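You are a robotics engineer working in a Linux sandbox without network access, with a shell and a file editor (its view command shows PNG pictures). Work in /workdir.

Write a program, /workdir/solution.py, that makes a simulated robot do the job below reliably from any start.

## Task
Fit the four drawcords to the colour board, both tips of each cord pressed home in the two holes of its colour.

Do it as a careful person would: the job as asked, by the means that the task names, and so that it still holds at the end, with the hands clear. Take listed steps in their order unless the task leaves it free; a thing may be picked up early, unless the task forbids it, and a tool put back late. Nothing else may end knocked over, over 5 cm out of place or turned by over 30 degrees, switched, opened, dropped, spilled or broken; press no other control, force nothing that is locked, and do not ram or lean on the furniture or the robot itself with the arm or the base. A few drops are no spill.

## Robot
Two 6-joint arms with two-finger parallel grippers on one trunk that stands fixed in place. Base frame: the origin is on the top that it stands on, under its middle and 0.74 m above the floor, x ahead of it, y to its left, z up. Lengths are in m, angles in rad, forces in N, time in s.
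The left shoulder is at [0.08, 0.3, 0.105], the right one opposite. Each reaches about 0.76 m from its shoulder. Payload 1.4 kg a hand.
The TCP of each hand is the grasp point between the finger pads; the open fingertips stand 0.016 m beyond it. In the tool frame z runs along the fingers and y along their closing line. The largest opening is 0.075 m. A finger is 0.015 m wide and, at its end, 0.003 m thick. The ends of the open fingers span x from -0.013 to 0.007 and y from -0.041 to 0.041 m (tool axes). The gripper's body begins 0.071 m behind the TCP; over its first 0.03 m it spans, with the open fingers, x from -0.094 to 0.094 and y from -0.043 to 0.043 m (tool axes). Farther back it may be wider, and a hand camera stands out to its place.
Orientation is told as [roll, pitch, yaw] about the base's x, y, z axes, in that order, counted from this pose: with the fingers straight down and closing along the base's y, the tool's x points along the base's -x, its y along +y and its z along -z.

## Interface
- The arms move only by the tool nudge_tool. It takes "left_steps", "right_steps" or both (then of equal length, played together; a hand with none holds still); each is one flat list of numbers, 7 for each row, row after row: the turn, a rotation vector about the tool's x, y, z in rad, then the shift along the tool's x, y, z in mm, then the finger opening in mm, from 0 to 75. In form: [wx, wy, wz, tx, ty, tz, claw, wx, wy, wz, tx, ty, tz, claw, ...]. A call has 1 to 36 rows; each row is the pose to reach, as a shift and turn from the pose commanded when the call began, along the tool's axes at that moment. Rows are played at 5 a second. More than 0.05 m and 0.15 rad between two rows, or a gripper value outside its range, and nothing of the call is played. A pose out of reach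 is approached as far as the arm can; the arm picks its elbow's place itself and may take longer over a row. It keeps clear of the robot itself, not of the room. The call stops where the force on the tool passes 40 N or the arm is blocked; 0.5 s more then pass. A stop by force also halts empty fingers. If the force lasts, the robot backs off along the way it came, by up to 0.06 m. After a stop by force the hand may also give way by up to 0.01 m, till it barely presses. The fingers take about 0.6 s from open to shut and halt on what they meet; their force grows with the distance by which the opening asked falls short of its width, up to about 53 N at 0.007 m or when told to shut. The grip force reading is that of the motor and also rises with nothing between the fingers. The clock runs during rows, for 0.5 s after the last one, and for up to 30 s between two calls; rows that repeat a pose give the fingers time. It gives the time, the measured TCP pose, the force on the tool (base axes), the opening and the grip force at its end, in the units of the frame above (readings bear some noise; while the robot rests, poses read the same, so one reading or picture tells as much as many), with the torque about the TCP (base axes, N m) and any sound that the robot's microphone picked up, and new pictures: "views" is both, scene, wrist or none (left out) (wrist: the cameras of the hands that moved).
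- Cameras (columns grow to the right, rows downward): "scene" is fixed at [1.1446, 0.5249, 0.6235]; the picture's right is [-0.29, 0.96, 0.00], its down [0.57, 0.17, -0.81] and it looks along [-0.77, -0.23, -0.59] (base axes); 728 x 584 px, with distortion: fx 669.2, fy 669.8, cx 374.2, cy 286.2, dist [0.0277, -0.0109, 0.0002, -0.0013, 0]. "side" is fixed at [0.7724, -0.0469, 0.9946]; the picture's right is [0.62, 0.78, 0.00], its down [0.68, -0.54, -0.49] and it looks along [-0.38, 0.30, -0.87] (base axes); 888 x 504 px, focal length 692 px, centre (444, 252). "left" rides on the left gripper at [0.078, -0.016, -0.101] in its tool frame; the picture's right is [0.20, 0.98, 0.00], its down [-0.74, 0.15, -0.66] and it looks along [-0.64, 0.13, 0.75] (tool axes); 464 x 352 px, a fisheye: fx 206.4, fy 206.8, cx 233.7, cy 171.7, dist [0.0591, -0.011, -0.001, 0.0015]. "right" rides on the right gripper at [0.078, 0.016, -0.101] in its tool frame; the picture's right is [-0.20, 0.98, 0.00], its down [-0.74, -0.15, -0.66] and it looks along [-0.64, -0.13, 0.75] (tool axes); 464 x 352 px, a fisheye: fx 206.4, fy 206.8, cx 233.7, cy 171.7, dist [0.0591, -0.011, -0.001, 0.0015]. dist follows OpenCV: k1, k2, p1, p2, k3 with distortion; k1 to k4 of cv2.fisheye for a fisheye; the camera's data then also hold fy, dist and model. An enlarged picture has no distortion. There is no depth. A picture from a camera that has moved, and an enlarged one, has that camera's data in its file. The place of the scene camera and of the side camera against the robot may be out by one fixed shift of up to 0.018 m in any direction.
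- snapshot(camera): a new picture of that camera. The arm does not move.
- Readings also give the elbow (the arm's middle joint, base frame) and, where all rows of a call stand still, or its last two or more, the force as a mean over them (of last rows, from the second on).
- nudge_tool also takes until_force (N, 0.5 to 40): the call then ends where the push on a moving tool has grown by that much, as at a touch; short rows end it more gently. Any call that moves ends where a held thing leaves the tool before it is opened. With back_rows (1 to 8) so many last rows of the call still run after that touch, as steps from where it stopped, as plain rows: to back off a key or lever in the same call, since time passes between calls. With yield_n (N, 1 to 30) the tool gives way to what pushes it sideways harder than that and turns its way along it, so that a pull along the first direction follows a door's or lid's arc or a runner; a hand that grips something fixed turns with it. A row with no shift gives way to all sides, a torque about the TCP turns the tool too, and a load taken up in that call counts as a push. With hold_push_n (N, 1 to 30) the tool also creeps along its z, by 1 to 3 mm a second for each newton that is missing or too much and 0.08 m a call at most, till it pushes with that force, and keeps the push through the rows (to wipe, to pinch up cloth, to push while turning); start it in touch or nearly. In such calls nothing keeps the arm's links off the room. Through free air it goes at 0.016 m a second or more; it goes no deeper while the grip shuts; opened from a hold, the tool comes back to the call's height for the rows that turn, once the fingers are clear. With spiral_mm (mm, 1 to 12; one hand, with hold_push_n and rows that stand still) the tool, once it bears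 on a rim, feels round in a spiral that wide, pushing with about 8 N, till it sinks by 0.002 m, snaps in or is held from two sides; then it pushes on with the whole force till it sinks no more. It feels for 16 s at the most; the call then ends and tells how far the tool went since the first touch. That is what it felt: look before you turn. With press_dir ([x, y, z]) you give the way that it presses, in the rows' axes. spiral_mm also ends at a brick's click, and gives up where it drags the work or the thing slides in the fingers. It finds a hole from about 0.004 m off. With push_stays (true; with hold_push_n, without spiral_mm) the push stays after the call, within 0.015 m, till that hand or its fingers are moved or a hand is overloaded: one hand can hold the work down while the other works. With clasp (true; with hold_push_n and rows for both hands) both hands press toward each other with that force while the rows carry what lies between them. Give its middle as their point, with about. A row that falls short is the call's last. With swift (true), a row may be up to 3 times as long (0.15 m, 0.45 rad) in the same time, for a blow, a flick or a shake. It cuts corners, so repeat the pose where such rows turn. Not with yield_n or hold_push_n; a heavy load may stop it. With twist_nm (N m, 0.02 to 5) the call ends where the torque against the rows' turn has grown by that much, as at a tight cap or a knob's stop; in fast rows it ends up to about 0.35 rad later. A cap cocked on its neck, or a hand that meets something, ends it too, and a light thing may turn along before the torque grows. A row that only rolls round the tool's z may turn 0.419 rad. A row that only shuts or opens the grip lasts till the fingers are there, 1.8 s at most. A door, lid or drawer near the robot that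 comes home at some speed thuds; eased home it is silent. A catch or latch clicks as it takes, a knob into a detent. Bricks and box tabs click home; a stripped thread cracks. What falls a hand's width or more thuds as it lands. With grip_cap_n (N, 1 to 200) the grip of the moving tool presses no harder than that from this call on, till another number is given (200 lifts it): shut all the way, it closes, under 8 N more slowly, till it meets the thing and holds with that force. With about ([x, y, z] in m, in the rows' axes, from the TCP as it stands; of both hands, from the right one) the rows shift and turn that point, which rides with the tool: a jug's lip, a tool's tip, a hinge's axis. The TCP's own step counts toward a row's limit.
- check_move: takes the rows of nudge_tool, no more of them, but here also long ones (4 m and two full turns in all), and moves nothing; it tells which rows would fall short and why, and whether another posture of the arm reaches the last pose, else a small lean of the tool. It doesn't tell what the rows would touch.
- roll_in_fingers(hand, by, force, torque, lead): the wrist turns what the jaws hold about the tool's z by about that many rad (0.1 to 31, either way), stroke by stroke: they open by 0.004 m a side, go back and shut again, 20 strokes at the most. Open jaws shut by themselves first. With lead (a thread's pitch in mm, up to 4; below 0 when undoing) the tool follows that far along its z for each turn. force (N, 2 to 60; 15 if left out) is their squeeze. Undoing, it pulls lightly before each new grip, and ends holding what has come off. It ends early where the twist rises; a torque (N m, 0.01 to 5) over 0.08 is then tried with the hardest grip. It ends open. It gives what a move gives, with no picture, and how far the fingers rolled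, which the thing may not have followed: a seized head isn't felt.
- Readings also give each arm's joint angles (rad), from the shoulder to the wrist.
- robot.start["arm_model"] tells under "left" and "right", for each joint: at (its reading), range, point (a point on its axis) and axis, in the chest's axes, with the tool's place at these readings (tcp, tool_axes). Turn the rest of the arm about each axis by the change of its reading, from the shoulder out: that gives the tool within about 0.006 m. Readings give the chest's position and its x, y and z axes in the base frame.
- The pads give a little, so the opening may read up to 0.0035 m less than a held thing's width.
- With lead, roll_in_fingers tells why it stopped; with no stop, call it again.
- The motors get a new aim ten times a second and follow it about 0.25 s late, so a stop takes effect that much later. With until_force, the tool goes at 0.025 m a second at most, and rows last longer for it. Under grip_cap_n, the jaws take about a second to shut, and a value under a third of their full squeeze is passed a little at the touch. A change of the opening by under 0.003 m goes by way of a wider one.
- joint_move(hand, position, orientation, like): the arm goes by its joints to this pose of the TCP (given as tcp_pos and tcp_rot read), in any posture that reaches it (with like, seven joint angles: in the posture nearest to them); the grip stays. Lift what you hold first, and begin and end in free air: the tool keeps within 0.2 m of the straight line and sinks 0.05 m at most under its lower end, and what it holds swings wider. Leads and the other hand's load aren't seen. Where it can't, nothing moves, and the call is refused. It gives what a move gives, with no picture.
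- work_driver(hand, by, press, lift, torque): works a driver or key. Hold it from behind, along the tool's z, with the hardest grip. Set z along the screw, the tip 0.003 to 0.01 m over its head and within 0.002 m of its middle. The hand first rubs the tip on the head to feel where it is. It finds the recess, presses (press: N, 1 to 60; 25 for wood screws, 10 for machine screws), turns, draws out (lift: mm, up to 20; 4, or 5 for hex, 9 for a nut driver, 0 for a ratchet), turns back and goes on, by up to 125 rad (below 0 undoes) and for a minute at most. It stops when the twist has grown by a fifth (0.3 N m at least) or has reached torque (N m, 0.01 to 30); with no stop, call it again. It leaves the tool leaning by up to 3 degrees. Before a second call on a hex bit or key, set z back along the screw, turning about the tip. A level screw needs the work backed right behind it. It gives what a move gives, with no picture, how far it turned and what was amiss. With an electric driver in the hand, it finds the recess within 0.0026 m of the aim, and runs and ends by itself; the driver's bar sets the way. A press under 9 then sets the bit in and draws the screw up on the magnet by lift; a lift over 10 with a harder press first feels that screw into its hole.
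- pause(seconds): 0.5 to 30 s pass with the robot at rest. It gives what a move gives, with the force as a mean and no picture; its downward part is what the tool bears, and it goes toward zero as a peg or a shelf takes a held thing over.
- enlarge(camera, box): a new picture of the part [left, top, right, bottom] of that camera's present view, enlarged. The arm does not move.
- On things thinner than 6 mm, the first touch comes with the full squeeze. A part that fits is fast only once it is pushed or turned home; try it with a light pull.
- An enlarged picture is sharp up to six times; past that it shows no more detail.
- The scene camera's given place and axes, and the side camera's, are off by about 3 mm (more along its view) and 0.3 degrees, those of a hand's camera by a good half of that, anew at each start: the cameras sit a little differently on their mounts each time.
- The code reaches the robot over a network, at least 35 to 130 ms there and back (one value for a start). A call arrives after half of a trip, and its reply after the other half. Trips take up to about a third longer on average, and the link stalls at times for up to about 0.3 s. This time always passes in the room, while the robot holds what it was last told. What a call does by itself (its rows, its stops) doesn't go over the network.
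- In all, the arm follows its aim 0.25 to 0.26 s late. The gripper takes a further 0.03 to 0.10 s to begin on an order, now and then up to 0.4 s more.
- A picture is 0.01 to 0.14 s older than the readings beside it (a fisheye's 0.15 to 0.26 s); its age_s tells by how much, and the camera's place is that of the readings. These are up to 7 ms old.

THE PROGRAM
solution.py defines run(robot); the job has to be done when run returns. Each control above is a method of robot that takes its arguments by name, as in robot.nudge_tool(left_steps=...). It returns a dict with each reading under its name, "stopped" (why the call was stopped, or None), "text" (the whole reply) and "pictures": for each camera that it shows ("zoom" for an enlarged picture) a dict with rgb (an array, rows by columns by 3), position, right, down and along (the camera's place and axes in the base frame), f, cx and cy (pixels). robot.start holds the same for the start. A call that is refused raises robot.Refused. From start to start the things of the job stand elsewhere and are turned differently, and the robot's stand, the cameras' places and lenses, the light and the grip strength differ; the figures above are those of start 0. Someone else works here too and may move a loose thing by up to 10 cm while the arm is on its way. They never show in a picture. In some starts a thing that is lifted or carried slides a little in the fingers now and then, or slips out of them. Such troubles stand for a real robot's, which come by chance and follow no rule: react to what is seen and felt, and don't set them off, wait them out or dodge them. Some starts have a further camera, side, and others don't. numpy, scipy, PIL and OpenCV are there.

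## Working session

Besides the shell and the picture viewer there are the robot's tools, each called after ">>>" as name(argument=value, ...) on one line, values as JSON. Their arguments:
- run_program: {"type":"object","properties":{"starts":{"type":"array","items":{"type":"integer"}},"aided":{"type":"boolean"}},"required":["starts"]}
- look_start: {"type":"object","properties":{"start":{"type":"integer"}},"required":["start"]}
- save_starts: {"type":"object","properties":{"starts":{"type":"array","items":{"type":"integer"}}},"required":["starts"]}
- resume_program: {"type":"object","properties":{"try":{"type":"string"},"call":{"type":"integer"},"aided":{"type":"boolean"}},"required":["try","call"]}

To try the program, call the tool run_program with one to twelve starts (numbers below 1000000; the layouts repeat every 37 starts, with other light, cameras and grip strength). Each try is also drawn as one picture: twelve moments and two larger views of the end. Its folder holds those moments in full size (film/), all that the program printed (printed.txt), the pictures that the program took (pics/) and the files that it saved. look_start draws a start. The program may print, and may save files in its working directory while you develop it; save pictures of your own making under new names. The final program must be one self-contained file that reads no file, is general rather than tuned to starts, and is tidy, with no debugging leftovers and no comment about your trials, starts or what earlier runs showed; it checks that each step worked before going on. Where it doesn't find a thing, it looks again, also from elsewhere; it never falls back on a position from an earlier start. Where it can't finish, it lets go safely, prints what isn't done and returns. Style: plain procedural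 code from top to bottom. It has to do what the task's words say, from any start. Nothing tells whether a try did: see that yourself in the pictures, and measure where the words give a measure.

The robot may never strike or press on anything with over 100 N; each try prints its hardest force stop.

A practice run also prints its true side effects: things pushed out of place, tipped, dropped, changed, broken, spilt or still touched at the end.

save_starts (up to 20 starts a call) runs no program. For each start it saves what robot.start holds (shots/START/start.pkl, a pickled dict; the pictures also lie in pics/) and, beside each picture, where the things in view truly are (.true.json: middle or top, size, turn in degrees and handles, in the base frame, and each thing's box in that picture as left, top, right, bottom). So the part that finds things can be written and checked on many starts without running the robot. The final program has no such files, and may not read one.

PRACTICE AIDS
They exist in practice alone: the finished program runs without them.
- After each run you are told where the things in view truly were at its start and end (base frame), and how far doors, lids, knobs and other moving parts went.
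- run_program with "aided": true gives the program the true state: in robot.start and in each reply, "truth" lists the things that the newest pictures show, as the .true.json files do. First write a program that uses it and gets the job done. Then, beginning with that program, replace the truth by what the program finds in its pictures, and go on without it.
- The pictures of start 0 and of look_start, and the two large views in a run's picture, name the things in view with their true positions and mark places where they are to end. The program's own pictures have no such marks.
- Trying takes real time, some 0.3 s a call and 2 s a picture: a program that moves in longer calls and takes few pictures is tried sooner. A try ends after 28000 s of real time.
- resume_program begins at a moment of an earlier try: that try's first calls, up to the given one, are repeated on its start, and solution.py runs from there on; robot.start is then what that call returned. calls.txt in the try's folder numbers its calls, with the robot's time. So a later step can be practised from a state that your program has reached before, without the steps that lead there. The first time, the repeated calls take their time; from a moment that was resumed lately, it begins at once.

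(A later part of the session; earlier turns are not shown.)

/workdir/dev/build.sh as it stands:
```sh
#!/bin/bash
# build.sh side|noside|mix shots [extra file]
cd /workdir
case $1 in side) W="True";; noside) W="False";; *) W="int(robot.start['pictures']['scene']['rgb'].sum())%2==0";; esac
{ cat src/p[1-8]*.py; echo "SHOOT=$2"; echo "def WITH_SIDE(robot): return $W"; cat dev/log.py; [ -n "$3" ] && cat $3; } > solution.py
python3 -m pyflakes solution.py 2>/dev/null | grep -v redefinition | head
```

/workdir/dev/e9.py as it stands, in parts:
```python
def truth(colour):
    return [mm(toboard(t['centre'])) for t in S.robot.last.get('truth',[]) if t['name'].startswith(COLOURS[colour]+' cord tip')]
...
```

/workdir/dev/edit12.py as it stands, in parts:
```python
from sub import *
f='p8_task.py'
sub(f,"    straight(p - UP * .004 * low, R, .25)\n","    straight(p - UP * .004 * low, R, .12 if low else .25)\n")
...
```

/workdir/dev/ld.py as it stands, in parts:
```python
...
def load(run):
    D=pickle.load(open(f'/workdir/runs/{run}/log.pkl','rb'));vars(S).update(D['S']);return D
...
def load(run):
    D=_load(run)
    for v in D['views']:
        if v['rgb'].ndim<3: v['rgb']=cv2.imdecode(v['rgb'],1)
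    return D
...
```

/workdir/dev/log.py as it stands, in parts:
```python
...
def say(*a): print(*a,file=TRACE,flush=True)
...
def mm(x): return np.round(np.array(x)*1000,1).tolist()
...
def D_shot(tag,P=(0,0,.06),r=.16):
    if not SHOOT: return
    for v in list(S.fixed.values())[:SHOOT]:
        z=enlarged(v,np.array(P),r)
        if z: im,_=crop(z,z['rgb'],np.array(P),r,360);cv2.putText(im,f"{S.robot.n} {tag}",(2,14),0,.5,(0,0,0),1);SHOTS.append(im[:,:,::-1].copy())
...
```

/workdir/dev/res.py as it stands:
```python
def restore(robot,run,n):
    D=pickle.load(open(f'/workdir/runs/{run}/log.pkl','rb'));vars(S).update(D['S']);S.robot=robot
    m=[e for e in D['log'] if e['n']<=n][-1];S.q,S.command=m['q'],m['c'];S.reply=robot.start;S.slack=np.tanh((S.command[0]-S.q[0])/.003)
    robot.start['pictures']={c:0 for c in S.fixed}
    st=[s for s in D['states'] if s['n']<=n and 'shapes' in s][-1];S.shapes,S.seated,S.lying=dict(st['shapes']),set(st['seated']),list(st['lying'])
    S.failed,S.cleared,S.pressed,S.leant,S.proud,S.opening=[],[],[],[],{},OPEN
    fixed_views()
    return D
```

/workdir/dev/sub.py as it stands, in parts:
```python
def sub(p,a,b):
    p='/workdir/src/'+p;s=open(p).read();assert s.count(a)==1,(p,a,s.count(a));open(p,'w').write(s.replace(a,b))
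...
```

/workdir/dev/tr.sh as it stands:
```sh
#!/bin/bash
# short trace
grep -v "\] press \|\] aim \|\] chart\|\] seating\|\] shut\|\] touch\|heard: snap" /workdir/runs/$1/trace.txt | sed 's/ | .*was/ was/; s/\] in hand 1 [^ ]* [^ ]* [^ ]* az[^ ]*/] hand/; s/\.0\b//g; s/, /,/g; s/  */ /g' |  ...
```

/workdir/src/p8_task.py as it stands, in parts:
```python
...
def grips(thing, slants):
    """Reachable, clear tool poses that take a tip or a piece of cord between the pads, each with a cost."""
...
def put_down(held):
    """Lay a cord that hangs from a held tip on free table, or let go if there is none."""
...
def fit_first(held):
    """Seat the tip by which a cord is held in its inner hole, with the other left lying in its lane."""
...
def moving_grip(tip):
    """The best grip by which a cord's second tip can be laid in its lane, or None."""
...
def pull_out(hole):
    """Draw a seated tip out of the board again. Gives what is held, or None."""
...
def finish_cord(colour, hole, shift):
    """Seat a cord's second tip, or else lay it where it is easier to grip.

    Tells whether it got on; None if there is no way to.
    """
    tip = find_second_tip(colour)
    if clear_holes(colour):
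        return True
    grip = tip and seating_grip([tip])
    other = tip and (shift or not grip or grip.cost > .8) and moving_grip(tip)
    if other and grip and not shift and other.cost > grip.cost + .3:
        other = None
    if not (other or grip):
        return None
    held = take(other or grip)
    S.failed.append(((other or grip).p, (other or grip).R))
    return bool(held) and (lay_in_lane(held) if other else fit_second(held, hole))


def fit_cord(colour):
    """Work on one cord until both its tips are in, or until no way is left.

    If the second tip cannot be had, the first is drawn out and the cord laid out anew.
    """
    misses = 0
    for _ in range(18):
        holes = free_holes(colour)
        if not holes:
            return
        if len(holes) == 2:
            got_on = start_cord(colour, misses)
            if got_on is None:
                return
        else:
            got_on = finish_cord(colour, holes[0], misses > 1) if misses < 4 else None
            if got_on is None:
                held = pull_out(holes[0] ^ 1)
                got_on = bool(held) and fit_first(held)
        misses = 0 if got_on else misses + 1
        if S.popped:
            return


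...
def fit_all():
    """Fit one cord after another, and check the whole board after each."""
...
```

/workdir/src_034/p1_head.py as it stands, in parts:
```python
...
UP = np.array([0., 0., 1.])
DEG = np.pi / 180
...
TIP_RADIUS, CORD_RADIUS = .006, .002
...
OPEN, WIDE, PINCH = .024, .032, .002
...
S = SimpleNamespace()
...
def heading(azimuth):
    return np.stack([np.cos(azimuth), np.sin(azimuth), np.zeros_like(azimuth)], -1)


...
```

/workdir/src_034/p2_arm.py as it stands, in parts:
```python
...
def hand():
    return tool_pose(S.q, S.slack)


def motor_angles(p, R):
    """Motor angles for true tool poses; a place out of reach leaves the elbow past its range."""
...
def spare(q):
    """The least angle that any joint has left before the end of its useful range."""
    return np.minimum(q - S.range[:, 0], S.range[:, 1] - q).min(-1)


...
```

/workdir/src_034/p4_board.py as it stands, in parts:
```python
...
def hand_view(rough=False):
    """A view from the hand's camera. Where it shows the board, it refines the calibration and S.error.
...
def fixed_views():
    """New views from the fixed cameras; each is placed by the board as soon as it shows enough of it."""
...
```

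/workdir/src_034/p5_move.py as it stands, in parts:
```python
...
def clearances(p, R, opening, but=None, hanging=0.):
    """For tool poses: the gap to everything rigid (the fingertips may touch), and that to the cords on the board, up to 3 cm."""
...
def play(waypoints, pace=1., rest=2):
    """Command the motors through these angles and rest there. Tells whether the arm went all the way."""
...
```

View /workdir/runs/034_start172/film.png

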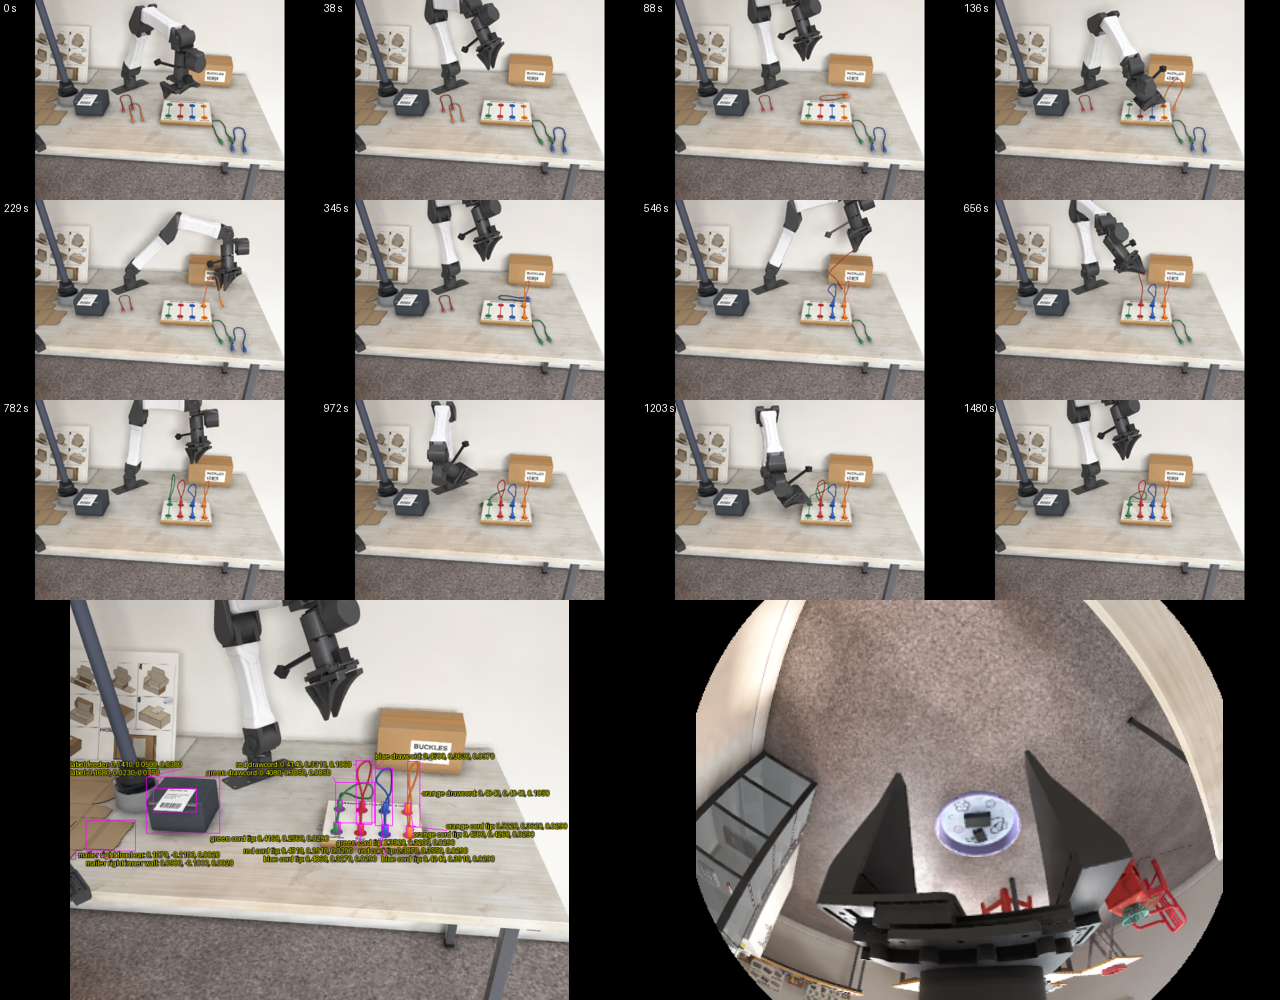

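```bash
cd /workdir; dev/tr.sh 034_start172 120 | awk -F'[][ ]' '{n=($2=="!")?$3:$2} n+0>=490' | grep -v "check [2-7]\|rough\|examine\|down\|again"; for s in 181 182; do echo == $s; grep -B9 -A3 "heard: pop" runs/034_start$s/trace.txt | grep -v "press\|aim" | cut -c1-130; done
```

```text
[504 782s] shapes {0: (107,[-84,36,5],[-56,106,161])}
[504 782s] second 1 g[-78,90,17] az-114 tilt4 p[0.63 0.77 0.89 0.35] b0.09 e[-1,-2,1]/5 
[504 782s] take 0.002 slant 53 cost 0.76 [ 0.69 0.36 -0.63] [-85.1,87.1,48.1]
[532 846s] shapes {0: (121,[-124,45,5],[-24,139,93])}
[532 846s] second 1 g[-118,51,7] az-108 tilt79 p[0.79 0.39 0.94 0.64] b0.05 e[-1,-2,-1]/79 
[532 846s] take 0.006 slant 30 cost 0.01 [ 0.47 0.17 -0.87] [-80.5,43,43.2]
 ! 540 863.1 None ['heard: pop']
[553 892s] hand tilt2 p[0.26 0.53] b0.04 e[-1,-3,1]/1 was [-3.6,0,16.7] 31 now [-3.5,1.4,15.6] 33 -0 
[572 922s] shapes {0: (139,[-76,38,5],[-40,138,132])}
[572 922s] second 1 g[-46,94,8] az-44 tilt65 p[0.83 0.83 0.78 0.25] b0.03 e[-1,-2,-1]/65 
[572 922s] take 0.002 slant 50 cost 2.11 [ 0.38 -0.01 -0.93] [-66.8,109.9,28.5]
[600 978s] shapes {0: (101,[-124,46,5],[-7,138,74])}
[600 978s] second 1 g[-117,65,6] az-118 tilt90 p[0.77 0.41 0.87 0.51] b0.09 e[0,-2,-1]/90 
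[600 978s] take 0.006 slant 30 cost 0.11 [ 0.38 0.32 -0.87] [-79.5,41.2,43.2]
 ! 609 996.3 None ['heard: pop']
[621 1025s] hand tilt4 p[0.28 0.47] b0.06 e[-1,-2,1]/4 was [-2.5,0,14.7] 31 now [-2.8,0.5,14] 32 0 
[643 1058s] shapes {0: (99,[-84,42,5],[27,117,113])}
[643 1058s] second 1 g[-87,93,7] az-151 tilt97 p[ 0.7 0.72 0.86 -0. ] b0.05 e[0,-1,1]/90 
[643 1058s] take 0.002 slant -73 cost 1.51 [-0.33 -0.27 -0.91] [-60.6,109.2,16.7]
[670 1118s] shapes {0: (125,[-76,43,5],[-4,133,121])}
[670 1118s] second 1 g[-13,95,8] az-50 tilt73 p[0.86 0.84 0.82 0.15] b0.03 e[-1,-2,0]/70 
[670 1118s] take 0.006 slant 38 cost 1.34 [ 0.37 -0.44 -0.82] [-21,105.1,18.8]
[688 1148s] shapes {0: (115,[-72,38,5],[-8,133,109])}
[688 1148s] second 1 g[-26,94,7] az175 tilt94 p[0.53 0.42 0.42 0. ] b0.03 e[-15,1,0]/87 
[688 1148s] take 0.006 slant 35 cost 0.21 [ 0.57 0.16 -0.81] [-81.3,42.9,43]
 ! 696 1166.6 None ['heard: pop']
[709 1196s] hand tilt1 p[0.31 0.46] b0.04 e[-1,-3,0]/1 was [-2.4,0,15.2] 35 now [-2,0.8,14.5] 35 -0 
[728 1223s] shapes {0: (144,[-76,42,5],[8,132,117])}
[728 1223s] second 2 g[-25,94,8] az-44 tilt67 p[0.82 0.83 0.82 0.12] b0.02 e[-2,-2,0]/66 | g[-30,91,18] az-74 tilt113 p[
[728 1223s] take 0.002 slant 46 cost 1.84 [ 0.19 -0.33 -0.93] [-43.6,113.7,28.2]
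[755 1281s] shapes {0: (120,[-72,37,5],[4,133,109])}
[755 1281s] second 1 g[-20,91,7] az-25 tilt88 p[0.7 0.83 0.76 0. ] b0.04 e[0,-2,0]/86 
[755 1281s] take 0.006 slant 35 cost 0.21 [ 0.54 0.24 -0.81] [-81.2,42.6,43]
 ! 763 1300.3 None ['heard: pop']
[776 1330s] hand tilt2 p[0.29 0.4 ] b0.04 e[-2,-2,1]/4 was [-4.2,0,15.2] 35 now [-3.4,0.2,15.3] 34 1 
[796 1361s] shapes {0: (93,[-77,46,5],[-8,146,82])}
[796 1361s] second 1 g[-37,92,6] az-31 tilt91 p[0.72 0.83 0.87 0. ] b0.06 e[-2,-2,-1]/90 
[796 1361s] take 0.002 slant 61 cost 1.67 [ 0.43 -0.25 -0.87] [-62.5,107.6,16.7]
[822 1414s] shapes {0: (120,[-86,46,5],[8,154,73])}
[822 1414s] second 1 g[-85,99,6] az-99 tilt90 p[0.78 0.83 0.95 0.17] b0.02 e[-1,-2,-1]/90 
[822 1414s] take 0.006 slant 40 cost 0.21 [-0.12 -0.76 -0.64] [-82.2,113.8,14.7]
[838 1443s] hand tilt2 p[0.47 0.28] b0.04 e[-1,-2,1]/1 was [-2.8,0,17.1] 41 now [-3.9,0.6,16.2] 39 0 
[850 1461s] seated [0,1,2,3,4,5,6,7]
[860 1471s] shapes {0: (72,[-76,-45,59],[0,42,123])}
[860 1471s] check 0 1.00 0 1 g[-75,-46,29] az41 tilt1 p[0.39 0.34 0.49 0.61] b0.03 e[-1,-2,0]/1 
[860 1471s] check 1 1.00 -0.5 1 g[-75,45,29] az-73 tilt0 p[0.53 0.37 0.21 0.57] b0.07 e[-1,-2,0]/1 
== 181
[433 691s] again 1 g[-77, 90, 17] az-95 tilt7 p[0.53 0.79] b0.05 e[-1, -1, 1]/9 
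[436 697s] down [0.4, 1.1, -0.2] F [-2.0, 1.5, 0.1] open 0.0317
[438 700s] shut [0.3, 0.5, 0.4] F [-1.5, 2.2, 0.4] open 0.0022
[457 750s] shapes {0: (120, [-118, 36, 5], [8, 140, 181])}
[457 750s] second 1 g[-115, 48, 7] az-99 tilt82 p[0.81 0.32 0.93 0.38] b0.05 e[-1, -2, 0]/85 
[457 750s] take 0.006 slant 30 cost 0.01 [ 0.47  0.17 -0.87] [-80.5, 43.0, 43.2]
[461 760s] again 1 g[-75, 46, 29] az-132 tilt1 p[0.51 0.36] b0.02 e[-1, -1, 0]/3 
[463 765s] down [0.3, -0.8, 1.0] F [-0.2, -1.2, 1.8] open 0.0324
[464 767s] shut [0.1, -0.3, -1.3] F [0.6, -1.7, 2.0] open 0.0108
   ! 465 769.4 None ['heard: pop']
[474 798s] touch 1.7 [-3.4, -2.2, 12.5]
[478 800s] in hand 1 g[-84, 27, 46] az-162 tilt2 p[0.48 0.56] b0.03 e[-1, -2, 1]/1 | was [-1.3, 0.0, 13.8] 31 now [-1.5, 0.6, 12.8
[478 800s] seating 1 [ 0.52  0.19 -0.83] 0.05
== 182
[468 741s] again 1 g[-77, 89, 16] az-109 tilt7 p[0.44 0.78] b0.04 e[0, -2, 0]/8 
[471 746s] down [0.8, -1.1, 0.7] F [0.3, -1.0, -0.5] open 0.0318
[473 750s] shut [0.7, -0.6, 0.9] F [-0.7, 1.2, -1.0] open 0.0034
[492 793s] shapes {0: (116, [-124, -2, 5], [64, 126, 161])}
[492 793s] second 1 g[-117, 69, 7] az-120 tilt85 p[0.77 0.46 0.97 0.29] b0.04 e[0, -1, 0]/86 
[492 793s] take 0.006 slant 30 cost 0.03 [ 0.47  0.17 -0.87] [-80.5, 43.0, 43.2]
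[496 801s] again 1 g[-75, 45, 29] az106 tilt0 p[0.34 0.38] b0.02 e[-1, -2, 0]/2 
[498 805s] down [-0.8, -2.1, -0.5] F [-0.2, -1.2, 0.6] open 0.0325
[499 807s] shut [-0.9, -0.5, -0.1] F [-1.8, -1.6, 3.2] open 0.0106
   ! 500 809.3 None ['heard: pop']
[509 837s] touch 1.1 [-4.1, -3.2, 13.3]
[513 839s] in hand 1 g[-84, 27, 47] az-172 tilt3 p[0.53 0.55] b0.05 e[-1, -3, 1]/1 | was [-1.3, 0.0, 16.0] 30 now [-1.0, 0.9, 14.5
[513 839s] seating 1 [ 0.53  0.14 -0.84] 0.04
```

```bash
cd /workdir; cat > dev/t19.py <<'E'
import glob,re,sys
for pat in sys.argv[1:]:
  for d in sorted(glob.glob(f'/workdir/runs/{pat}_start*')):
    L=open(d+'/trace.txt').read().split('\n');ev=[]
    for i,l in enumerate(L):
        m=re.match(r'\[(\d+) \d+s\] second \d (\w)\[(.*?)\] az(\S+) tilt(\d+)',l)
        if not m: continue
        j=i+1;blk=[]
        while j<len(L) and '] second' not in L[j] and '] seated' not in L[j]: blk.append(L[j]);j+=1
        t=[b for b in blk if '] take' in b];sh=[b for b in blk if '] shut' in b]
        if not t or not sh or any('touch' in b for b in blk) or j>=len(L): continue
        n=re.match(r'\[(\d+) \d+s\] second \d (\w)\[(.*?)\] az(\S+) tilt(\d+)',L[j])
        tk=re.search(r'take (\S+) slant (\S+)',t[0])
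        print(d.split('/')[-1].replace('start',''),m[1],m[2],m[3].replace(' ',''),'t'+m[5],tk[1][-1],tk[2],sh[0].split()[-1][3:],'->',(n[3].replace(' ',''),'az'+n[4],'t'+n[5]) if n else L[j][:30])
E
python3 dev/t19.py 024 025 031 034 | tr -d "'()" | sort -k3,3 -s | grep " [gr] "
```

```text
034_172 504 g -78,90,17 t4 2 53 023 -> -118,51,7, az-108, t79
034_172 572 g -46,94,8 t65 2 50 035 -> -117,65,6, az-118, t90
034_172 643 g -87,93,7 t97 2 -73 035 -> -13,95,8, az-50, t73
034_172 728 g -25,94,8 t67 2 46 021 -> -20,91,7, az-25, t88
034_172 796 g -37,92,6 t91 2 61 022 -> -85,99,6, az-99, t90
034_181 429 g -77,90,16 t7 2 55 022 -> -115,48,7, az-99, t82
034_181 500 g -46,95,8 t70 2 55 022 -> -115,101,7, az-117, t80
034_182 464 g -77,90,16 t7 2 55 034 -> -117,69,7, az-120, t85
034_184 525 g -2,96,13 t49 2 80 037 -> -2,96,12, az79, t48
024_18 288 r 85,90,16 t31 2 41 033 -> 63,234,7, az44, t87
025_136 353 r -58,95,14 t39 6 35 118 -> -37,88,25, az54, t42
031_167 559 r -31,90,17 t3 2 41 037 -> 3,201,6, az143, t90
031_167 593 r 3,201,6 t90 6 -70 119 -> 23,208,9, az122, t64
031_167 618 r 23,208,9 t64 6 -59 116 -> 23,212,8, az117, t66
031_179 503 r 8,92,15 t28 6 43 105 -> -36,104,13, az178, t44
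031_179 531 r -36,104,13 t44 6 -71 115 -> 18,201,9, az110, t63
```

```bash
cd /workdir; python3 - <<'E'
import pickle,numpy as np
for run,a,b in (('034_start181',434,450),('034_start182',469,485)):
    d=pickle.load(open(f'/workdir/runs/{run}/log.pkl','rb'));print(run)
    for l in d['log']:
        if a<=l['n']<=b: print(l['n'],l['t'],l['o'],l['F'],np.round(l['q'],2))
E
cat > dev/e16.py <<'E'
exec(open('/workdir/dev/res.py').read())
RUN,N='034_start182',473
def _run(robot):
    D=restore(robot,RUN,N);S.cur=0
    P=np.array([-.05,.12,.08])
    def shot(t):
        fixed_views();D_shot(t,P,.15)
        v=hand_view();SHOTS.append(cv2.resize(v['rgb'][:,56:408,::-1],(360,360)));say(t,S.reply['left_opening'],mm(hand()[0]),np.round(hand()[1][:,2],2),[np.round(g).tolist() for g in S.robot.truth.get('green',[])])
    S.opening=PINCH;shot('shut')
    for e in D['log']:
        if N<e['n']<=N+7:
            S.opening=PINCH if e['o']<.01 else OPEN
            if abs(e['c']-S.command).max()>.3:
                play([(S.command+e['c'])/2],.4)
            play([e['c']],.4);shot(str(e['n']))
E
dev/build.sh noside 1 dev/e16.py
```

```text
034_start181
434 693.8 0.0317 [0.9, -1.7, -1.0] [ 0.5   0.23  2.26  0.97  2.41 -0.92]
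435 695.3 0.0317 [0.1, -1.8, 1.6] [ 0.44  0.23  2.31  0.85  2.44 -1.  ]
436 696.8 0.0317 [-2.0, 1.5, 0.1] [ 0.45  0.25  2.29  0.87  2.43 -1.  ]
437 698.4 0.0076 [-0.9, 2.3, 0.0] [ 0.45  0.25  2.28  0.87  2.43 -1.  ]
438 700.1 0.0022 [-1.5, 2.2, 0.4] [ 0.45  0.25  2.28  0.87  2.43 -0.99]
439 706.4 0.0022 [-2.5, 0.1, -1.3] [ 0.2  -0.38  2.06  0.81  2.   -0.39]
440 710.3 0.0022 [1.1, -0.4, 1.0] [ 0.08 -0.42  2.05  0.8   1.99  0.51]
441 715.5 0.0022 [-2.4, -2.3, -0.7] [-0.58 -0.14  2.39  0.49  2.05  0.8 ]
442 716.9 0.0022 [-0.2, -0.4, 2.9] [-0.57 -0.11  2.42  0.42  2.05  0.81]
443 718.1 0.0022 [-0.2, -0.2, -0.1] [-0.57 -0.11  2.42  0.42  2.05  0.81]
444 724.4 0.0244 [0.2, -0.1, -0.2] [-0.57 -0.11  2.42  0.42  2.05  0.81]
445 726.6 0.0244 [-0.8, 1.4, -3.4] [-0.42 -0.28  2.3   0.77  2.11  0.96]
446 729.1 0.0244 [-1.9, -2.0, -2.1] [-0.73  0.05  1.97  1.09  1.61  0.75]
448 738.7 0.0244 [-0.1, -0.4, 0.1] [ 0.66  0.18  1.91  1.23  2.26 -1.29]
034_start182
469 743.7 0.0318 [0.9, -3.1, -0.4] [ 0.52  0.18  2.31  0.91  2.47 -1.09]
470 745.1 0.0318 [-0.8, -0.4, 1.7] [ 0.46  0.19  2.36  0.77  2.48 -1.18]
471 746.4 0.0318 [0.3, -1.0, -0.5] [ 0.46  0.22  2.33  0.79  2.48 -1.17]
472 748.2 0.0066 [-1.3, 1.8, -0.4] [ 0.46  0.22  2.33  0.8   2.48 -1.16]
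473 749.8 0.0034 [-0.7, 1.2, -1.0] [ 0.46  0.22  2.33  0.8   2.48 -1.17]
474 755.6 0.0036 [-1.8, -0.3, -1.7] [ 0.23 -0.33  2.05  0.84  2.02 -0.57]
475 759.4 0.0033 [3.1, -1.7, 3.2] [ 0.11 -0.36  2.02  0.84  2.01  0.33]
476 764.1 0.0033 [-1.6, -1.5, -0.4] [-0.56 -0.14  2.39  0.47  2.    0.63]
477 765.5 0.0035 [-2.0, -0.2, 2.3] [-0.56 -0.11  2.44  0.4   2.    0.62]
478 766.7 0.0032 [1.2, 0.5, 0.0] [-0.56 -0.12  2.44  0.4   2.    0.62]
479 768.2 0.0247 [0.6, 0.8, -0.4] [-0.56 -0.12  2.44  0.39  2.    0.62]
480 770.4 0.0242 [0.2, 0.2, -2.4] [-0.43 -0.32  2.34  0.74  2.05  0.74]
481 772.8 0.0242 [-0.9, -1.9, -0.9] [-0.68  0.07  1.95  1.14  1.63  0.59]
483 782.2 0.0242 [-0.9, -0.7, 0.8] [ 0.66  0.19  1.91  1.25  2.29 -1.35]
```

>>> resume_program(try="034_start182", call=473, aided=true)

```text
start 182: the program ran to its end; ended at 779 s after 36 calls; force stops 0; side effects: none; picture: runs/035_start182/film.png
truly, at the start (base frame, m): green drawcord middle [0.563, 0.413, 0.003]; green cord tip middle [0.614, 0.342, 0.006], turned 63.0 degrees; green cord tip middle [0.632, 0.38, 0.006], turned 63.0 degrees; red drawcord middle [0.364, 0.127, 0.003]; red cord tip middle [0.384, 0.059, 0.006], turned 9.0 degrees; red cord tip middle [0.426, 0.065, 0.006], turned 9.0 degrees; blue drawcord middle [0.676, 0.444, 0.003]; blue cord tip middle [0.723, 0.375, 0.006], turned 49.0 degrees; blue cord tip middle [0.751, 0.407, 0.006], turned 49.0 degrees; orange drawcord middle [0.329, 0.254, 0.003]; orange cord tip middle [0.347, 0.181, 0.006], turned 13.0 degrees; orange cord tip middle [0.388, 0.189, 0.006], turned 12.0 degrees; mailer right front ear middle [0.107, -0.21, 0.002], turned to -0.0 degrees (shut 90.0, open 0.0); label middle [0.168, 0.023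, 0.075], turned 45.0 degrees; label feeder middle [0.141, 0.05, 0.038], turned 45.0 degrees; mailer right inner wall middle [0.098, -0.1, 0.002], turned to 0.0 degrees (shut 90.0, open 0.0)
truly, at the end (base frame, m): green drawcord middle [0.341, 0.379, 0.046]; green cord tip middle [0.277, 0.329, 0.007], turned -12.0 degrees; green cord tip middle [0.352, 0.32, 0.029], turned -24.0 degrees; red drawcord middle [0.432, 0.32, 0.101]; red cord tip middle [0.451, 0.291, 0.029], turned 150.0 degrees; red cord tip middle [0.387, 0.355, 0.029], turned -25.0 degrees; blue drawcord middle [0.452, 0.345, 0.091]; blue cord tip middle [0.487, 0.327, 0.029], turned 82.0 degrees; blue cord tip middle [0.423, 0.391, 0.029], turned -15.0 degrees; orange drawcord middle [0.485, 0.41, 0.104]; orange cord tip middle [0.458, 0.426, 0.029], turned -8.0 degrees; orange cord tip middle [0.522, 0.363, 0.029], turned -171.0 degrees; stock carton middle [0.272, 0.675, 0.06], turned 41.0 degrees; mailer right front ear middle [0.107, -0.21, 0.002], turned to -0.0 degrees (shut 90.0, open 0.0); mailer right inner wall middle [0.098, -0.1, 0.002], turned to 0.0 degrees (shut 90.0, open 0.0); mailer right wall top middle [0.076, -0.122, 0.002], turned to 0.0 degrees (shut 90.0, open 0.0)
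truly, parts that move: mailer right front ear turns from 90 (shut) to 0 (open) degrees: -0 at the start, -0 to -0 on the way, -0 at the end; mailer right inner wall turns from 90 (shut) to 0 (open) degrees: 0 at the start, 0 to 0 on the way, 0 at the end; mailer right wall top turns from 90 (shut) to 0 (open) degrees: 0 at the start, 0 to 0 on the way, 0 at the end; mailer front wall turns from 90 (shut) to 0 (open) degrees: 0 at the start, 0 to 0 on the way, 0 at the end
calls 36 pictures 25 cpu 4 no side [1, 2, 3, 4, 5, 6, 7]
```

```bash
cd /workdir; cat runs/035_start182/trace.txt
```

```text
shut 0.0036 [-83.1, 88.2, 48.3] [ 0.69  0.35 -0.63] [[-72.0, 91.0, 17.0, 4.0], [-74.0, 47.0, 29.0, 2.0]]
474 0.0036 [-75.3, 53.2, 177.9] [ 0.63 -0.24 -0.74] [[-58.0, 29.0, 165.0, 77.0], [-74.0, 47.0, 29.0, 2.0]]
475 0.0036 [-79.9, 57.0, 174.9] [ 0.66 -0.19 -0.72] [[-48.0, 47.0, 170.0, 93.0], [-74.0, 47.0, 29.0, 2.0]]
476 0.0036 [-14.5, 224.4, 30.5] [ 0.49  0.28 -0.83] [[14.0, 241.0, 21.0, 87.0], [-74.0, 47.0, 29.0, 2.0]]
477 0.0036 [-13.8, 225.9, 17.0] [ 0.5   0.28 -0.82] [[14.0, 241.0, 7.0, 87.0], [-74.0, 47.0, 29.0, 2.0]]
478 0.0036 [-13.8, 223.9, 17.0] [ 0.5   0.28 -0.82] [[14.0, 241.0, 7.0, 87.0], [-74.0, 47.0, 29.0, 2.0]]
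479 0.0243 [-13.9, 223.5, 16.9] [ 0.5   0.27 -0.82] [[-7.0, 232.0, 10.0, 104.0], [-74.0, 47.0, 29.0, 2.0]]
480 0.0243 [-48.1, 203.2, 74.2] [ 0.5   0.27 -0.82] [[-121.0, 106.0, 7.0, 90.0], [-74.0, 47.0, 29.0, 2.0]]
```

View /workdir/runs/035_start182/shots0.jpg

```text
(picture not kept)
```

```bash
cd /workdir; python3 dev/t19.py 024 025 031 034 | tr -d "'()" | sort -k3,3 -s | grep " [ob] " | cut -c1-90
cat > dev/t20.py <<'E'
import glob,re,sys
rows=[]
for pat in sys.argv[1:]:
  for d in sorted(glob.glob(f'/workdir/runs/{pat}_start*')):
    L=open(d+'/trace.txt').read().split('\n')
    for i,l in enumerate(L):
        m=re.match(r'\[(\d+) \d+s\] second \d (\w)\[(.*?)\] az(\S+) tilt(\d+)',l)
        if not m: continue
        j=i+1;blk=[]
        while j<len(L) and '] second' not in L[j] and '] seated' not in L[j]: blk.append(L[j]);j+=1
        t=[b for b in blk if '] take' in b]
        if not t: continue
        tk=re.search(r'take (\S+) slant (\S+) cost (\S+)',t[0])
        if tk[1]!='0.006' or not 13<int(tk[2])<44 or any('pop' in b for b in blk): continue
        rows.append((float(tk[3]),m[2],int(m[5]),any('snap' in b for b in blk),d.split('/')[-1],m[1],m[3]))
import numpy as np
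for lo,hi in((0,.3),(.3,.6),(.6,.9),(.9,1.2),(1.2,3)):
    r=[x for x in rows if lo<=x[0]<hi];print(lo,hi,len(r),sum(x[3] for x in r))
print([(x[0],x[2],x[3],x[6].replace(' ','')) for x in rows if x[1]=='g'])
E
python3 dev/t20.py 024 025 031 034
```

```text
024_16 249 b 74,93,14 t31 6 31 116 -> 54,94,14, az115, t39
031_183 225 b 17,97,17 t9 2 80 025 -> 17,97,17, az-9, t9
034_174 316 b 18,99,12 t48 2 -57 033 -> 75,128,15, az67, t26
025_134 81 o 90,94,12 t50 2 -69 078 -> 110,97,10, az87, t59
025_134 105 o 110,97,10 t59 6 -68 109 -> 161,155,14, az179, t129
025_136 82 o 92,95,12 t49 6 58 11 -> 147,149,13, az28, t46
025_140 78 o 112,52,16 t17 2 45 038 -> 155,197,8, az3, t69
025_141 104 o 122,40,16 t19 2 43 036 -> 181,189,9, az8, t68
031_165 130 o 117,41,17 t11 2 -59 035 -> [147 210s] seated [7]
031_179 129 o 105,91,12 t46 2 -59 035 -> 138,141,11, az-69, t52
031_183 79 o 95,76,31 t53 6 56 11 -> 122,128,13, az101, t42
034_169 98 o 113,45,16 t16 2 42 025 -> 174,81,15, az-44, t33
034_172 111 o 123,48,16 t15 2 40 031 -> 163,83,15, az3, t27
034_174 74 o 117,40,16 t16 2 45 033 -> 161,201,8, az24, t69
034_182 77 o 113,49,16 t17 2 45 032 -> 149,151,14, az58, t40
034_184 75 o 94,94,12 t49 6 -68 121 -> 119,191,9, az110, t62
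034_184 101 o 119,191,9 t62 6 37 105 -> 128,178,11, az105, t54
034_188 84 o 113,51,16 t20 2 44 034 -> 162,193,8, az11, t70
0 0.3 29 29
0.3 0.6 58 53
0.6 0.9 44 43
0.9 1.2 2 1
1.2 3 2 1
[(0.59, 10, True, '-75,89,28'), (0.56, 2, True, '-81,96,16'), (0.24, 38, True, '-10,95,13'), (0.44, 34, True, '-10,94,14'), (0.26, 32, True, '0,93,15'), (0.46, 34, True, '7,94,14'), (0.46, 41, True, '5,94,13'), (0.79, 51, True, '-63,51,33'), (0.34, 39, True, '-10,95,14'), (0.41, 35, True, '-15,94,14'), (0.56, 49, True, '2,93,11'), (0.66, 6, True, '-81,93,17'), (0.6, 41, True, '1,93,13'), (0.8, 6, True, '-77,91,17'), (0.73, 34, True, '-16,93,14'), (0.45, 5, True, '-74,99,17'), (0.29, 38, True, '-11,95,14'), (0.33, 36, True, '-7,94,14'), (0.78, 3, True, '-54,90,16'), (0.49, 36, True, '-2,94,14'), (0.79, 7, True, '-67,89,16'), (0.6, 37, True, '-7,94,14'), (1.34, 73, False, '-13,95,8'), (0.21, 90, True, '-85,99,6'), (0.34, 7, True, '-70,102,17'), (0.09, 80, True, '-115,101,7'), (0.65, 60, True, '-56,96,10'), (0.64, 48, True, '-2,96,12'), (0.66, 39, True, '-15,95,14'), (0.58, 47, True, '0,94,12'), (0.48, 37, True, '-6,94,14'), (0.74, 36, True, '-13,94,13')]
```

```bash
cd /workdir; cat > dev/t21.py <<'E'
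exec(open('/workdir/dev/ld.py').read())
for run,n,c,az,tilt in (('034_start172',504,[-78,90,17],-114,4),('034_start181',429,[-77,90,16],-95,7),('034_start182',464,[-77,90,16],-109,7),('034_start172',572,[-46,94,8],-44,65),('034_start172',532,[-118,51,7],-108,79),('034_start182',492,[-117,69,7],-120,85)):
    D=load(run);st=[s for s in D['states'] if s['n']<=n and 'shapes' in s][-1]
    S.shapes,S.seated,S.lying,S.failed=dict(st['shapes']),set(st['seated']),list(st['lying']),[]
    tip=SimpleNamespace(colour=0,radius=TIP_RADIUS,centre=np.array(c)/1e3,axis=heading(np.array(az*DEG))*np.sin(tilt*DEG)-UP*np.cos(tilt*DEG))
    P=S.shapes[0];S.shapes[0]=P[np.linalg.norm(P-tip.centre,axis=1)>.028]
    print(run,n)
    for sl in((14,43),(43,60),(5,14),(-43,-14)):
        g=sorted(grips(tip,(sl[0]*DEG,sl[1]*DEG)),key=lambda g:g.cost+4*(g.slant-32*DEG)**2*(sl[0]==14))
        for x in g[:2 if sl[0]==14 else 1]:
            r,s=clearances(x.p+np.linspace(0,x.way,4)[:,None]*x.back,np.tile(x.R,(4,1,1)),x.opening)
            print('  ',sl,len(g),round(x.cost,2),round(x.slant/DEG),x.R[:,2].round(2),x.R[:,1].round(2),'room',spare(motor_angles(x.p,x.R)).round(2),mm(r),mm(s))
E
python3 dev/t21.py
```

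```text
034_start172 504
   (14, 43) 30 0.64 17 [-0.13 -0.36 -0.93] [-0.98 -0.1   0.17] room 0.09 [20.2, 24.0, 24.0, 24.0] [0.3, 10.9, 11.4, 13.0]
   (14, 43) 30 0.96 39 [ 0.6   0.22 -0.77] [ 0.68 -0.65  0.34] room 0.14 [3.1, 9.9, 16.8, 24.0] [10.0, 10.0, 17.0, 24.8]
   (43, 60) 2 0.94 44 [ 0.63  0.28 -0.72] [ 0.68 -0.65  0.34] room 0.18 [1.8, 9.9, 16.7, 24.0] [9.4, 10.0, 17.0, 25.9]
   (5, 14) 45 0.76 12 [-0.14 -0.27 -0.95] [-0.98 -0.1   0.17] room 0.04 [19.6, 24.0, 24.0, 24.0] [-4.3, 8.3, 10.0, 11.2]
   (-43, -14) 132 0.99 -42 [ 0.2  -0.69 -0.7 ] [ 0.89  0.43 -0.17] room 0.01 [18.4, 24.0, 24.0, 24.0] [-14.0, 3.0, 12.0, 16.5]
034_start181 429
   (14, 43) 18 1.17 41 [ 0.6   0.21 -0.77] [ 0.66 -0.66  0.34] room 0.12 [3.0, 9.9, 16.8, 24.0] [2.0, 2.0, 15.4, 25.9]
   (14, 43) 18 1.27 36 [ 0.56  0.14 -0.81] [ 0.66 -0.66  0.34] room 0.09 [3.8, 9.9, 16.8, 24.0] [2.0, 2.0, 14.1, 22.8]
   (5, 14) 45 0.7 8 [-0.14 -0.27 -0.95] [-0.98 -0.09  0.17] room 0.14 [18.6, 24.0, 24.0, 24.0] [4.3, 5.5, 3.2, 9.6]
   (-43, -14) 81 0.96 -33 [-0.08 -0.65 -0.75] [ 0.98  0.09 -0.17] room 0.22 [18.5, 24.0, 24.0, 24.0] [-12.0, 3.0, 3.0, 15.2]
034_start182 464
   (14, 43) 24 0.67 19 [-0.07 -0.44 -0.89] [-0.97 -0.19  0.17] room 0.08 [19.2, 24.0, 24.0, 24.0] [5.7, 11.0, 13.6, 22.0]
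   (14, 43) 24 0.69 18 [-0.15 -0.43 -0.89] [-0.98 -0.02  0.17] room 0.13 [19.2, 24.0, 24.0, 24.0] [-1.4, 5.9, 13.6, 21.7]
   (5, 14) 51 0.62 8 [ 0.   -0.26 -0.97] [-1.   -0.02  0.  ] room 0.16 [24.0, 24.0, 24.0, 24.0] [-7.7, 3.1, 9.5, 11.9]
   (-43, -14) 107 0.4 -39 [ 0.01 -0.72 -0.7 ] [ 0.97  0.19 -0.17] room 0.18 [20.2, 24.0, 24.0, 24.0] [6.0, 9.0, 17.3, 30.0]
034_start172 572
   (14, 43) 3 1.77 40 [ 0.19 -0.41 -0.89] [ 0.68  0.71 -0.17] room 0.25 [10.8, 22.4, 24.0, 24.0] [-15.0, -15.0, -17.0, -9.0]
   (14, 43) 3 2.12 41 [ 0.09 -0.52 -0.85] [ 0.65  0.68 -0.34] room 0.23 [8.0, 19.7, 24.0, 24.0] [-14.0, -17.0, -17.0, -7.0]
   (43, 60) 6 1.83 45 [ 0.13 -0.35 -0.93] [ 0.68  0.71 -0.17] room 0.33 [11.4, 23.1, 24.0, 24.0] [-17.0, -17.0, -17.0, -9.0]
034_start172 532
034_start182 492
```

```bash
cd /workdir/dev; cat > edit13.py <<'E'
from sub import *
f='p8_task.py'
sub(f,"grip.cost > .8) and moving_grip(tip)","grip.cost > 1.25) and moving_grip(tip)")
sub(f,"""                held = pull_out(holes[0] ^ 1)
                got_on = bool(held) and fit_first(held)
""","""                got_on = pull_out(holes[0] ^ 1)
                if got_on:
                    put_down(got_on)
""")
E
python3 edit13.py; cd ..; python3 - <<'E'
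import sys;sys.path.insert(0,'/workdir/dev')
from sub import *
sub('p8_task.py',"""                got_on = pull_out(holes[0] ^ 1)
                if got_on:
                    put_down(got_on)
""","""                held = pull_out(holes[0] ^ 1)
                got_on = bool(held)
                if held:
                    put_down(held)
""")
E
cat > dev/e17.py <<'E'
exec(open('/workdir/dev/res.py').read())
CAP=400
def _run(robot):
    t=robot.start['time_s']
    for run,n in (('034_start172',532),('034_start172',504),('034_start181',457),('034_start181',429),('034_start182',492),('034_start182',464)):
        c=[l.split() for l in open(f'/workdir/runs/{run}/calls.txt')];c=[float(x[1]) for x in c if x and x[0]==str(n)][0]
        if abs(c-t)<1.5: break
    else: raise SystemExit(f'no match {t}')
    print(run,n);restore(robot,run,n);S.popped=False
    fit_all();print(S.seated,S.proud)
E
dev/build.sh noside 1 dev/e17.py
```

```text
(no output)
```

>>> resume_program(try="034_start172", call=532, aided=true)

```text
start 172: the program ran to its end; ended at 1533 s after 400 calls; force stops 0; side effects: green drawcord back is still touched; picture: runs/036_start172/film.png
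truly, at the start (base frame, m): green drawcord middle [0.592, 0.375, 0.003]; green cord tip middle [0.651, 0.313, 0.006], turned 66.0 degrees; green cord tip middle [0.669, 0.351, 0.006], turned 66.0 degrees; red drawcord middle [0.171, 0.203, 0.003]; red cord tip middle [0.237, 0.147, 0.006], turned 62.0 degrees; red cord tip middle [0.25, 0.188, 0.006], turned 63.0 degrees; blue drawcord middle [0.672, 0.393, 0.003]; blue cord tip middle [0.702, 0.313, 0.006], turned 43.0 degrees; blue cord tip middle [0.733, 0.341, 0.006], turned 43.0 degrees; orange drawcord middle [0.266, 0.191, 0.003]; orange cord tip middle [0.329, 0.135, 0.006], turned 64.0 degrees; orange cord tip middle [0.348, 0.173, 0.006], turned 64.0 degrees; mailer right front ear middle [0.107, -0.21, 0.002], turned to -0.0 degrees (shut 90.0, open 0.0); label middle [0.168, 0.023, 0.075], turned 45.0 degrees; label feeder middle [0.141, 0.05, 0.038], turned 45.0 degrees; mailer right inner wall middle [0.098, -0.1, 0.002], turned to 0.0 degrees (shut 90.0, open 0.0)
truly, at the end (base frame, m): green drawcord middle [0.315, 0.346, 0.075]; green cord tip middle [0.347, 0.379, 0.007], turned 37.0 degrees; green cord tip middle [0.359, 0.301, 0.047], turned -5.0 degrees; red drawcord middle [0.405, 0.332, 0.101]; red cord tip middle [0.387, 0.355, 0.029], turned -25.0 degrees; red cord tip middle [0.451, 0.291, 0.029], turned 131.0 degrees; blue drawcord middle [0.45, 0.363, 0.097]; blue cord tip middle [0.424, 0.391, 0.029], turned -20.0 degrees; blue cord tip middle [0.486, 0.327, 0.029], turned 110.0 degrees; orange drawcord middle [0.484, 0.404, 0.105]; orange cord tip middle [0.458, 0.426, 0.029], turned -16.0 degrees; orange cord tip middle [0.522, 0.362, 0.029], turned 176.0 degrees; label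 feeder middle [0.141, 0.05, 0.038], turned 45.0 degrees; mailer right front ear middle [0.107, -0.21, 0.002], turned to -0.0 degrees (shut 90.0, open 0.0); label middle [0.168, 0.023, 0.075], turned 45.0 degrees; mailer right inner wall middle [0.098, -0.1, 0.002], turned to 0.0 degrees (shut 90.0, open 0.0)
truly, parts that move: mailer right front ear turns from 90 (shut) to 0 (open) degrees: -0 at the start, -0 to -0 on the way, -0 at the end; mailer right inner wall turns from 90 (shut) to 0 (open) degrees: 0 at the start, 0 to 0 on the way, 0 at the end; mailer right wall top turns from 90 (shut) to 0 (open) degrees: 0 at the start, 0 to 0 on the way, 0 at the end; mailer front wall turns from 90 (shut) to 0 (open) degrees: 0 at the start, 0 to 0 on the way, 0 at the end
034_start172 532
capped
calls 400 pictures 190 cpu 107 no side [2, 3, 4, 5, 6, 7]
```

```bash
cd /workdir; dev/tr.sh 036_start172 125 | grep -v "check [2-7]\|rough\|down\|again\|shapes"
```

```text
[1 846s] ===== green
[11 860s] second 1 g[-118,51,8] az-108 tilt79 p[0.81 0.36 0.92 0.61] b0.08 e[-1,-2,0]/79 
[11 860s] take 0.006 slant 30 cost 0.01 [ 0.47 0.17 -0.87] [-80.5,43,43.2]
 ! 19 878.8 None ['heard: pop']
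[35 905s] examine 5 g[100,167,7] az-36 tilt80 p[0.61] b0.02 e[-1,2,-2]/63 | g[109,118,11] az133 tilt51 p[0.62] b0.06 e[-6,-14
[39 910s] examine 3 g[114,130,6] az36 tilt90 p[0.83 0.91] b0.03 e[-1,-1,0]/90 | g[101,164,9] az-8 tilt62 p[0.63 0.88] b0.02 e
[39 910s] take 0.006 slant 32 cost 0.05 [ 0.49 -0.07 -0.87] [91.2,165.6,20.8]
[58 944s] hand tilt1 p[0.3 0.48] b0.04 e[-1,-2,1]/2 was [-2.9,0,12.8] 33 now [-2.1,0.8,13.4] 34 -0 
[80 977s] second 1 g[-44,94,9] az-41 tilt65 p[0.79 0.81 0.77 0.24] b0.06 e[-2,-2,0]/65 
[80 977s] take 0.002 slant 54 cost 1.98 [ 0.15 -0.09 -0.98] [-62,109.9,30]
[94 1004s] second 1 g[-27,90,8] az-17 tilt71 p[0.5 0.83 0.77 0.07] b0.06 e[-1,-2,0]/72 
[94 1004s] take 0.006 slant 30 cost 0.11 [ 0.38 0.32 -0.87] [-79.5,41.2,43.2]
 ! 102 1021.4 None ['heard: pop']
[118 1047s] examine 6 g[112,153,6] az40 tilt90 p[0.7] b0.02 e[-2,-4,0]/90 | g[98,173,12] az138 tilt102 p[0.57] b0.01 e[-6,2,3
[122 1053s] examine 4 g[112,154,6] az40 tilt90 p[0.71 0.77] b0.02 e[-2,-3,0]/90 | g[103,171,9] az-19 tilt62 p[0.49 0.73] b0.0
[122 1053s] take 0.006 slant 33 cost 0.14 [ 0.52 -0.02 -0.85] [93.7,172,21]
[141 1086s] hand tilt2 p[0.35 0.54] b0.04 e[-1,-3,1]/1 was [-1.7,0,15] 30 now [-1.1,1,15.3] 32 0 
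[163 1120s] second 1 g[-47,91,9] az-28 tilt68 p[0.67 0.79 0.78 0.17] b0.06 e[-2,-2,1]/67 
[163 1120s] take 0.002 slant 46 cost 2.3 [ 0.37 -0.08 -0.93] [-70.9,102.1,28.1]
[177 1147s] second 1 g[-36,90,8] az-9 tilt78 p[0.39 0.82 0.77 0. ] b0.09 e[-1,-2,0]/76 
[177 1147s] take 0.006 slant 35 cost 0.21 [ 0.57 0.16 -0.81] [-81.3,42.9,43]
 ! 185 1165.4 None ['heard: pop']
[202 1192s] examine 6 g[101,167,8] az-35 tilt75 p[0.59] b0.02 e[-1,2,-2]/59 | g[113,121,12] az126 tilt46 p[0.68] b0.05 e[-6,-
[206 1197s] examine 5 g[118,136,6] az46 tilt90 p[0.83 0.84] b0.03 e[-1,-1,0]/90 | g[101,164,10] az-7 tilt59 p[0.6 0.79] b0.02
[206 1197s] take 0.006 slant 34 cost 0.1 [ 0.45 0.13 -0.88] [91.9,162.5,22]
[225 1232s] hand tilt1 p[0.21 0.42] b0.03 e[-1,-2,1]/4 was [-3.4,0,14.5] 33 now [-3.3,0.2,13.8] 34 -0 
[244 1262s] second 1 g[-50,90,7] az-13 tilt81 p[0.44 0.8 0.78 0. ] b0.11 e[-1,-2,0]/80 
[244 1262s] take 0.006 slant 35 cost 0.21 [ 0.54 0.24 -0.81] [-81.2,42.6,43]
 ! 252 1280.8 None ['heard: pop']
[268 1307s] examine 5 g[134,158,6] az63 tilt89 p[0.82] b0.04 e[-1,-3,0]/90 | g[130,139,15] az108 tilt39 p[0.76] b0.03 e[-5,-2
[272 1313s] examine 2 g[135,159,6] az63 tilt90 p[0.82 0.91] b0.04 e[-1,-3,0]/90 | g[107,169,9] az-5 tilt61 p[0.6 0.86] b0.08 
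[272 1313s] take 0.006 slant 30 cost 0.24 [ 0.51 -0.11 -0.85] [97.1,171.2,20.9]
[291 1346s] hand tilt1 p[0.3 0.51] b0.03 e[-1,-3,1]/2 was [-2.9,0,14.2] 29 now [-1.5,0.8,14.6] 31 -0 
[312 1378s] second 1 g[-37,93,9] az-35 tilt68 p[0.75 0.81 0.79 0.21] b0.05 e[-2,-1,1]/67 
[312 1378s] take 0.002 slant 82 cost 2.09 [-0.41 -0.22 -0.88] [-51.8,108.9,26.8]
[326 1406s] second 1 g[-26,90,7] az-5 tilt85 p[0.38 0.82 0.84 0. ] b0.05 e[-1,-2,0]/85 
[326 1406s] take 0.006 slant 35 cost 0.22 [ 0.43 0.41 -0.81] [-80,40.6,43]
 ! 334 1423.2 None ['heard: pop']
[351 1450s] examine 6 g[119,152,6] az64 tilt89 p[0.82] b0.03 e[-2,-3,0]/90 | g[100,169,8] az97 tilt72 p[0.6] b0.04 e[-1,1,-2]
[355 1456s] examine 2 g[119,153,6] az62 tilt90 p[0.81 0.84] b0.04 e[-1,-2,0]/90 | g[95,167,13] az172 tilt122 p[0.49 0.75] b0.
[355 1456s] shift to [152.9,93,19.4] from [176.6,155,184.4] cost 0.22 True
[355 1456s] take 0.002 slant -125 cost -0.25 [ 0.51 0.26 -0.82] [55.5,200,16.4]
[365 1471s] examine 6 g[118,149,8] az64 tilt88 p[0.82] b0.03 e[-2,-6,2]/90 | g[100,162,11] az69 tilt53 p[0.6] b0.04 e[-1,-6,1
[369 1477s] examine 2 g[119,154,6] az63 tilt90 p[0.81 0.8 ] b0.04 e[-1,-2,0]/90 | g[95,167,12] az172 tilt122 p[0.49 0.71] b0.
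[369 1477s] shift to [155.5,92.4,19.9] from [176.5,155.1,184.9] cost 0.23 True
[369 1477s] take 0.002 slant -110 cost -0.23 [ 0.3 0.16 -0.94] [57.6,201.1,16.9]
[379 1492s] examine 6 g[118,147,9] az64 tilt88 p[0.82] b0.03 e[-2,-8,3]/90 | g[100,163,11] az69 tilt53 p[0.6] b0.03 e[-1,-4,1
[383 1498s] examine 3 g[119,154,6] az63 tilt90 p[0.8 0.8] b0.04 e[-1,-1,0]/90 | g[99,166,10] az-6 tilt57 p[0.55 0.73] b0.03 e
[383 1498s] take 0.006 slant 37 cost 0.08 [ 0.36 0.12 -0.93] [90.4,165.6,23.7]
```

View /workdir/runs/036_start172/shots0.jpg

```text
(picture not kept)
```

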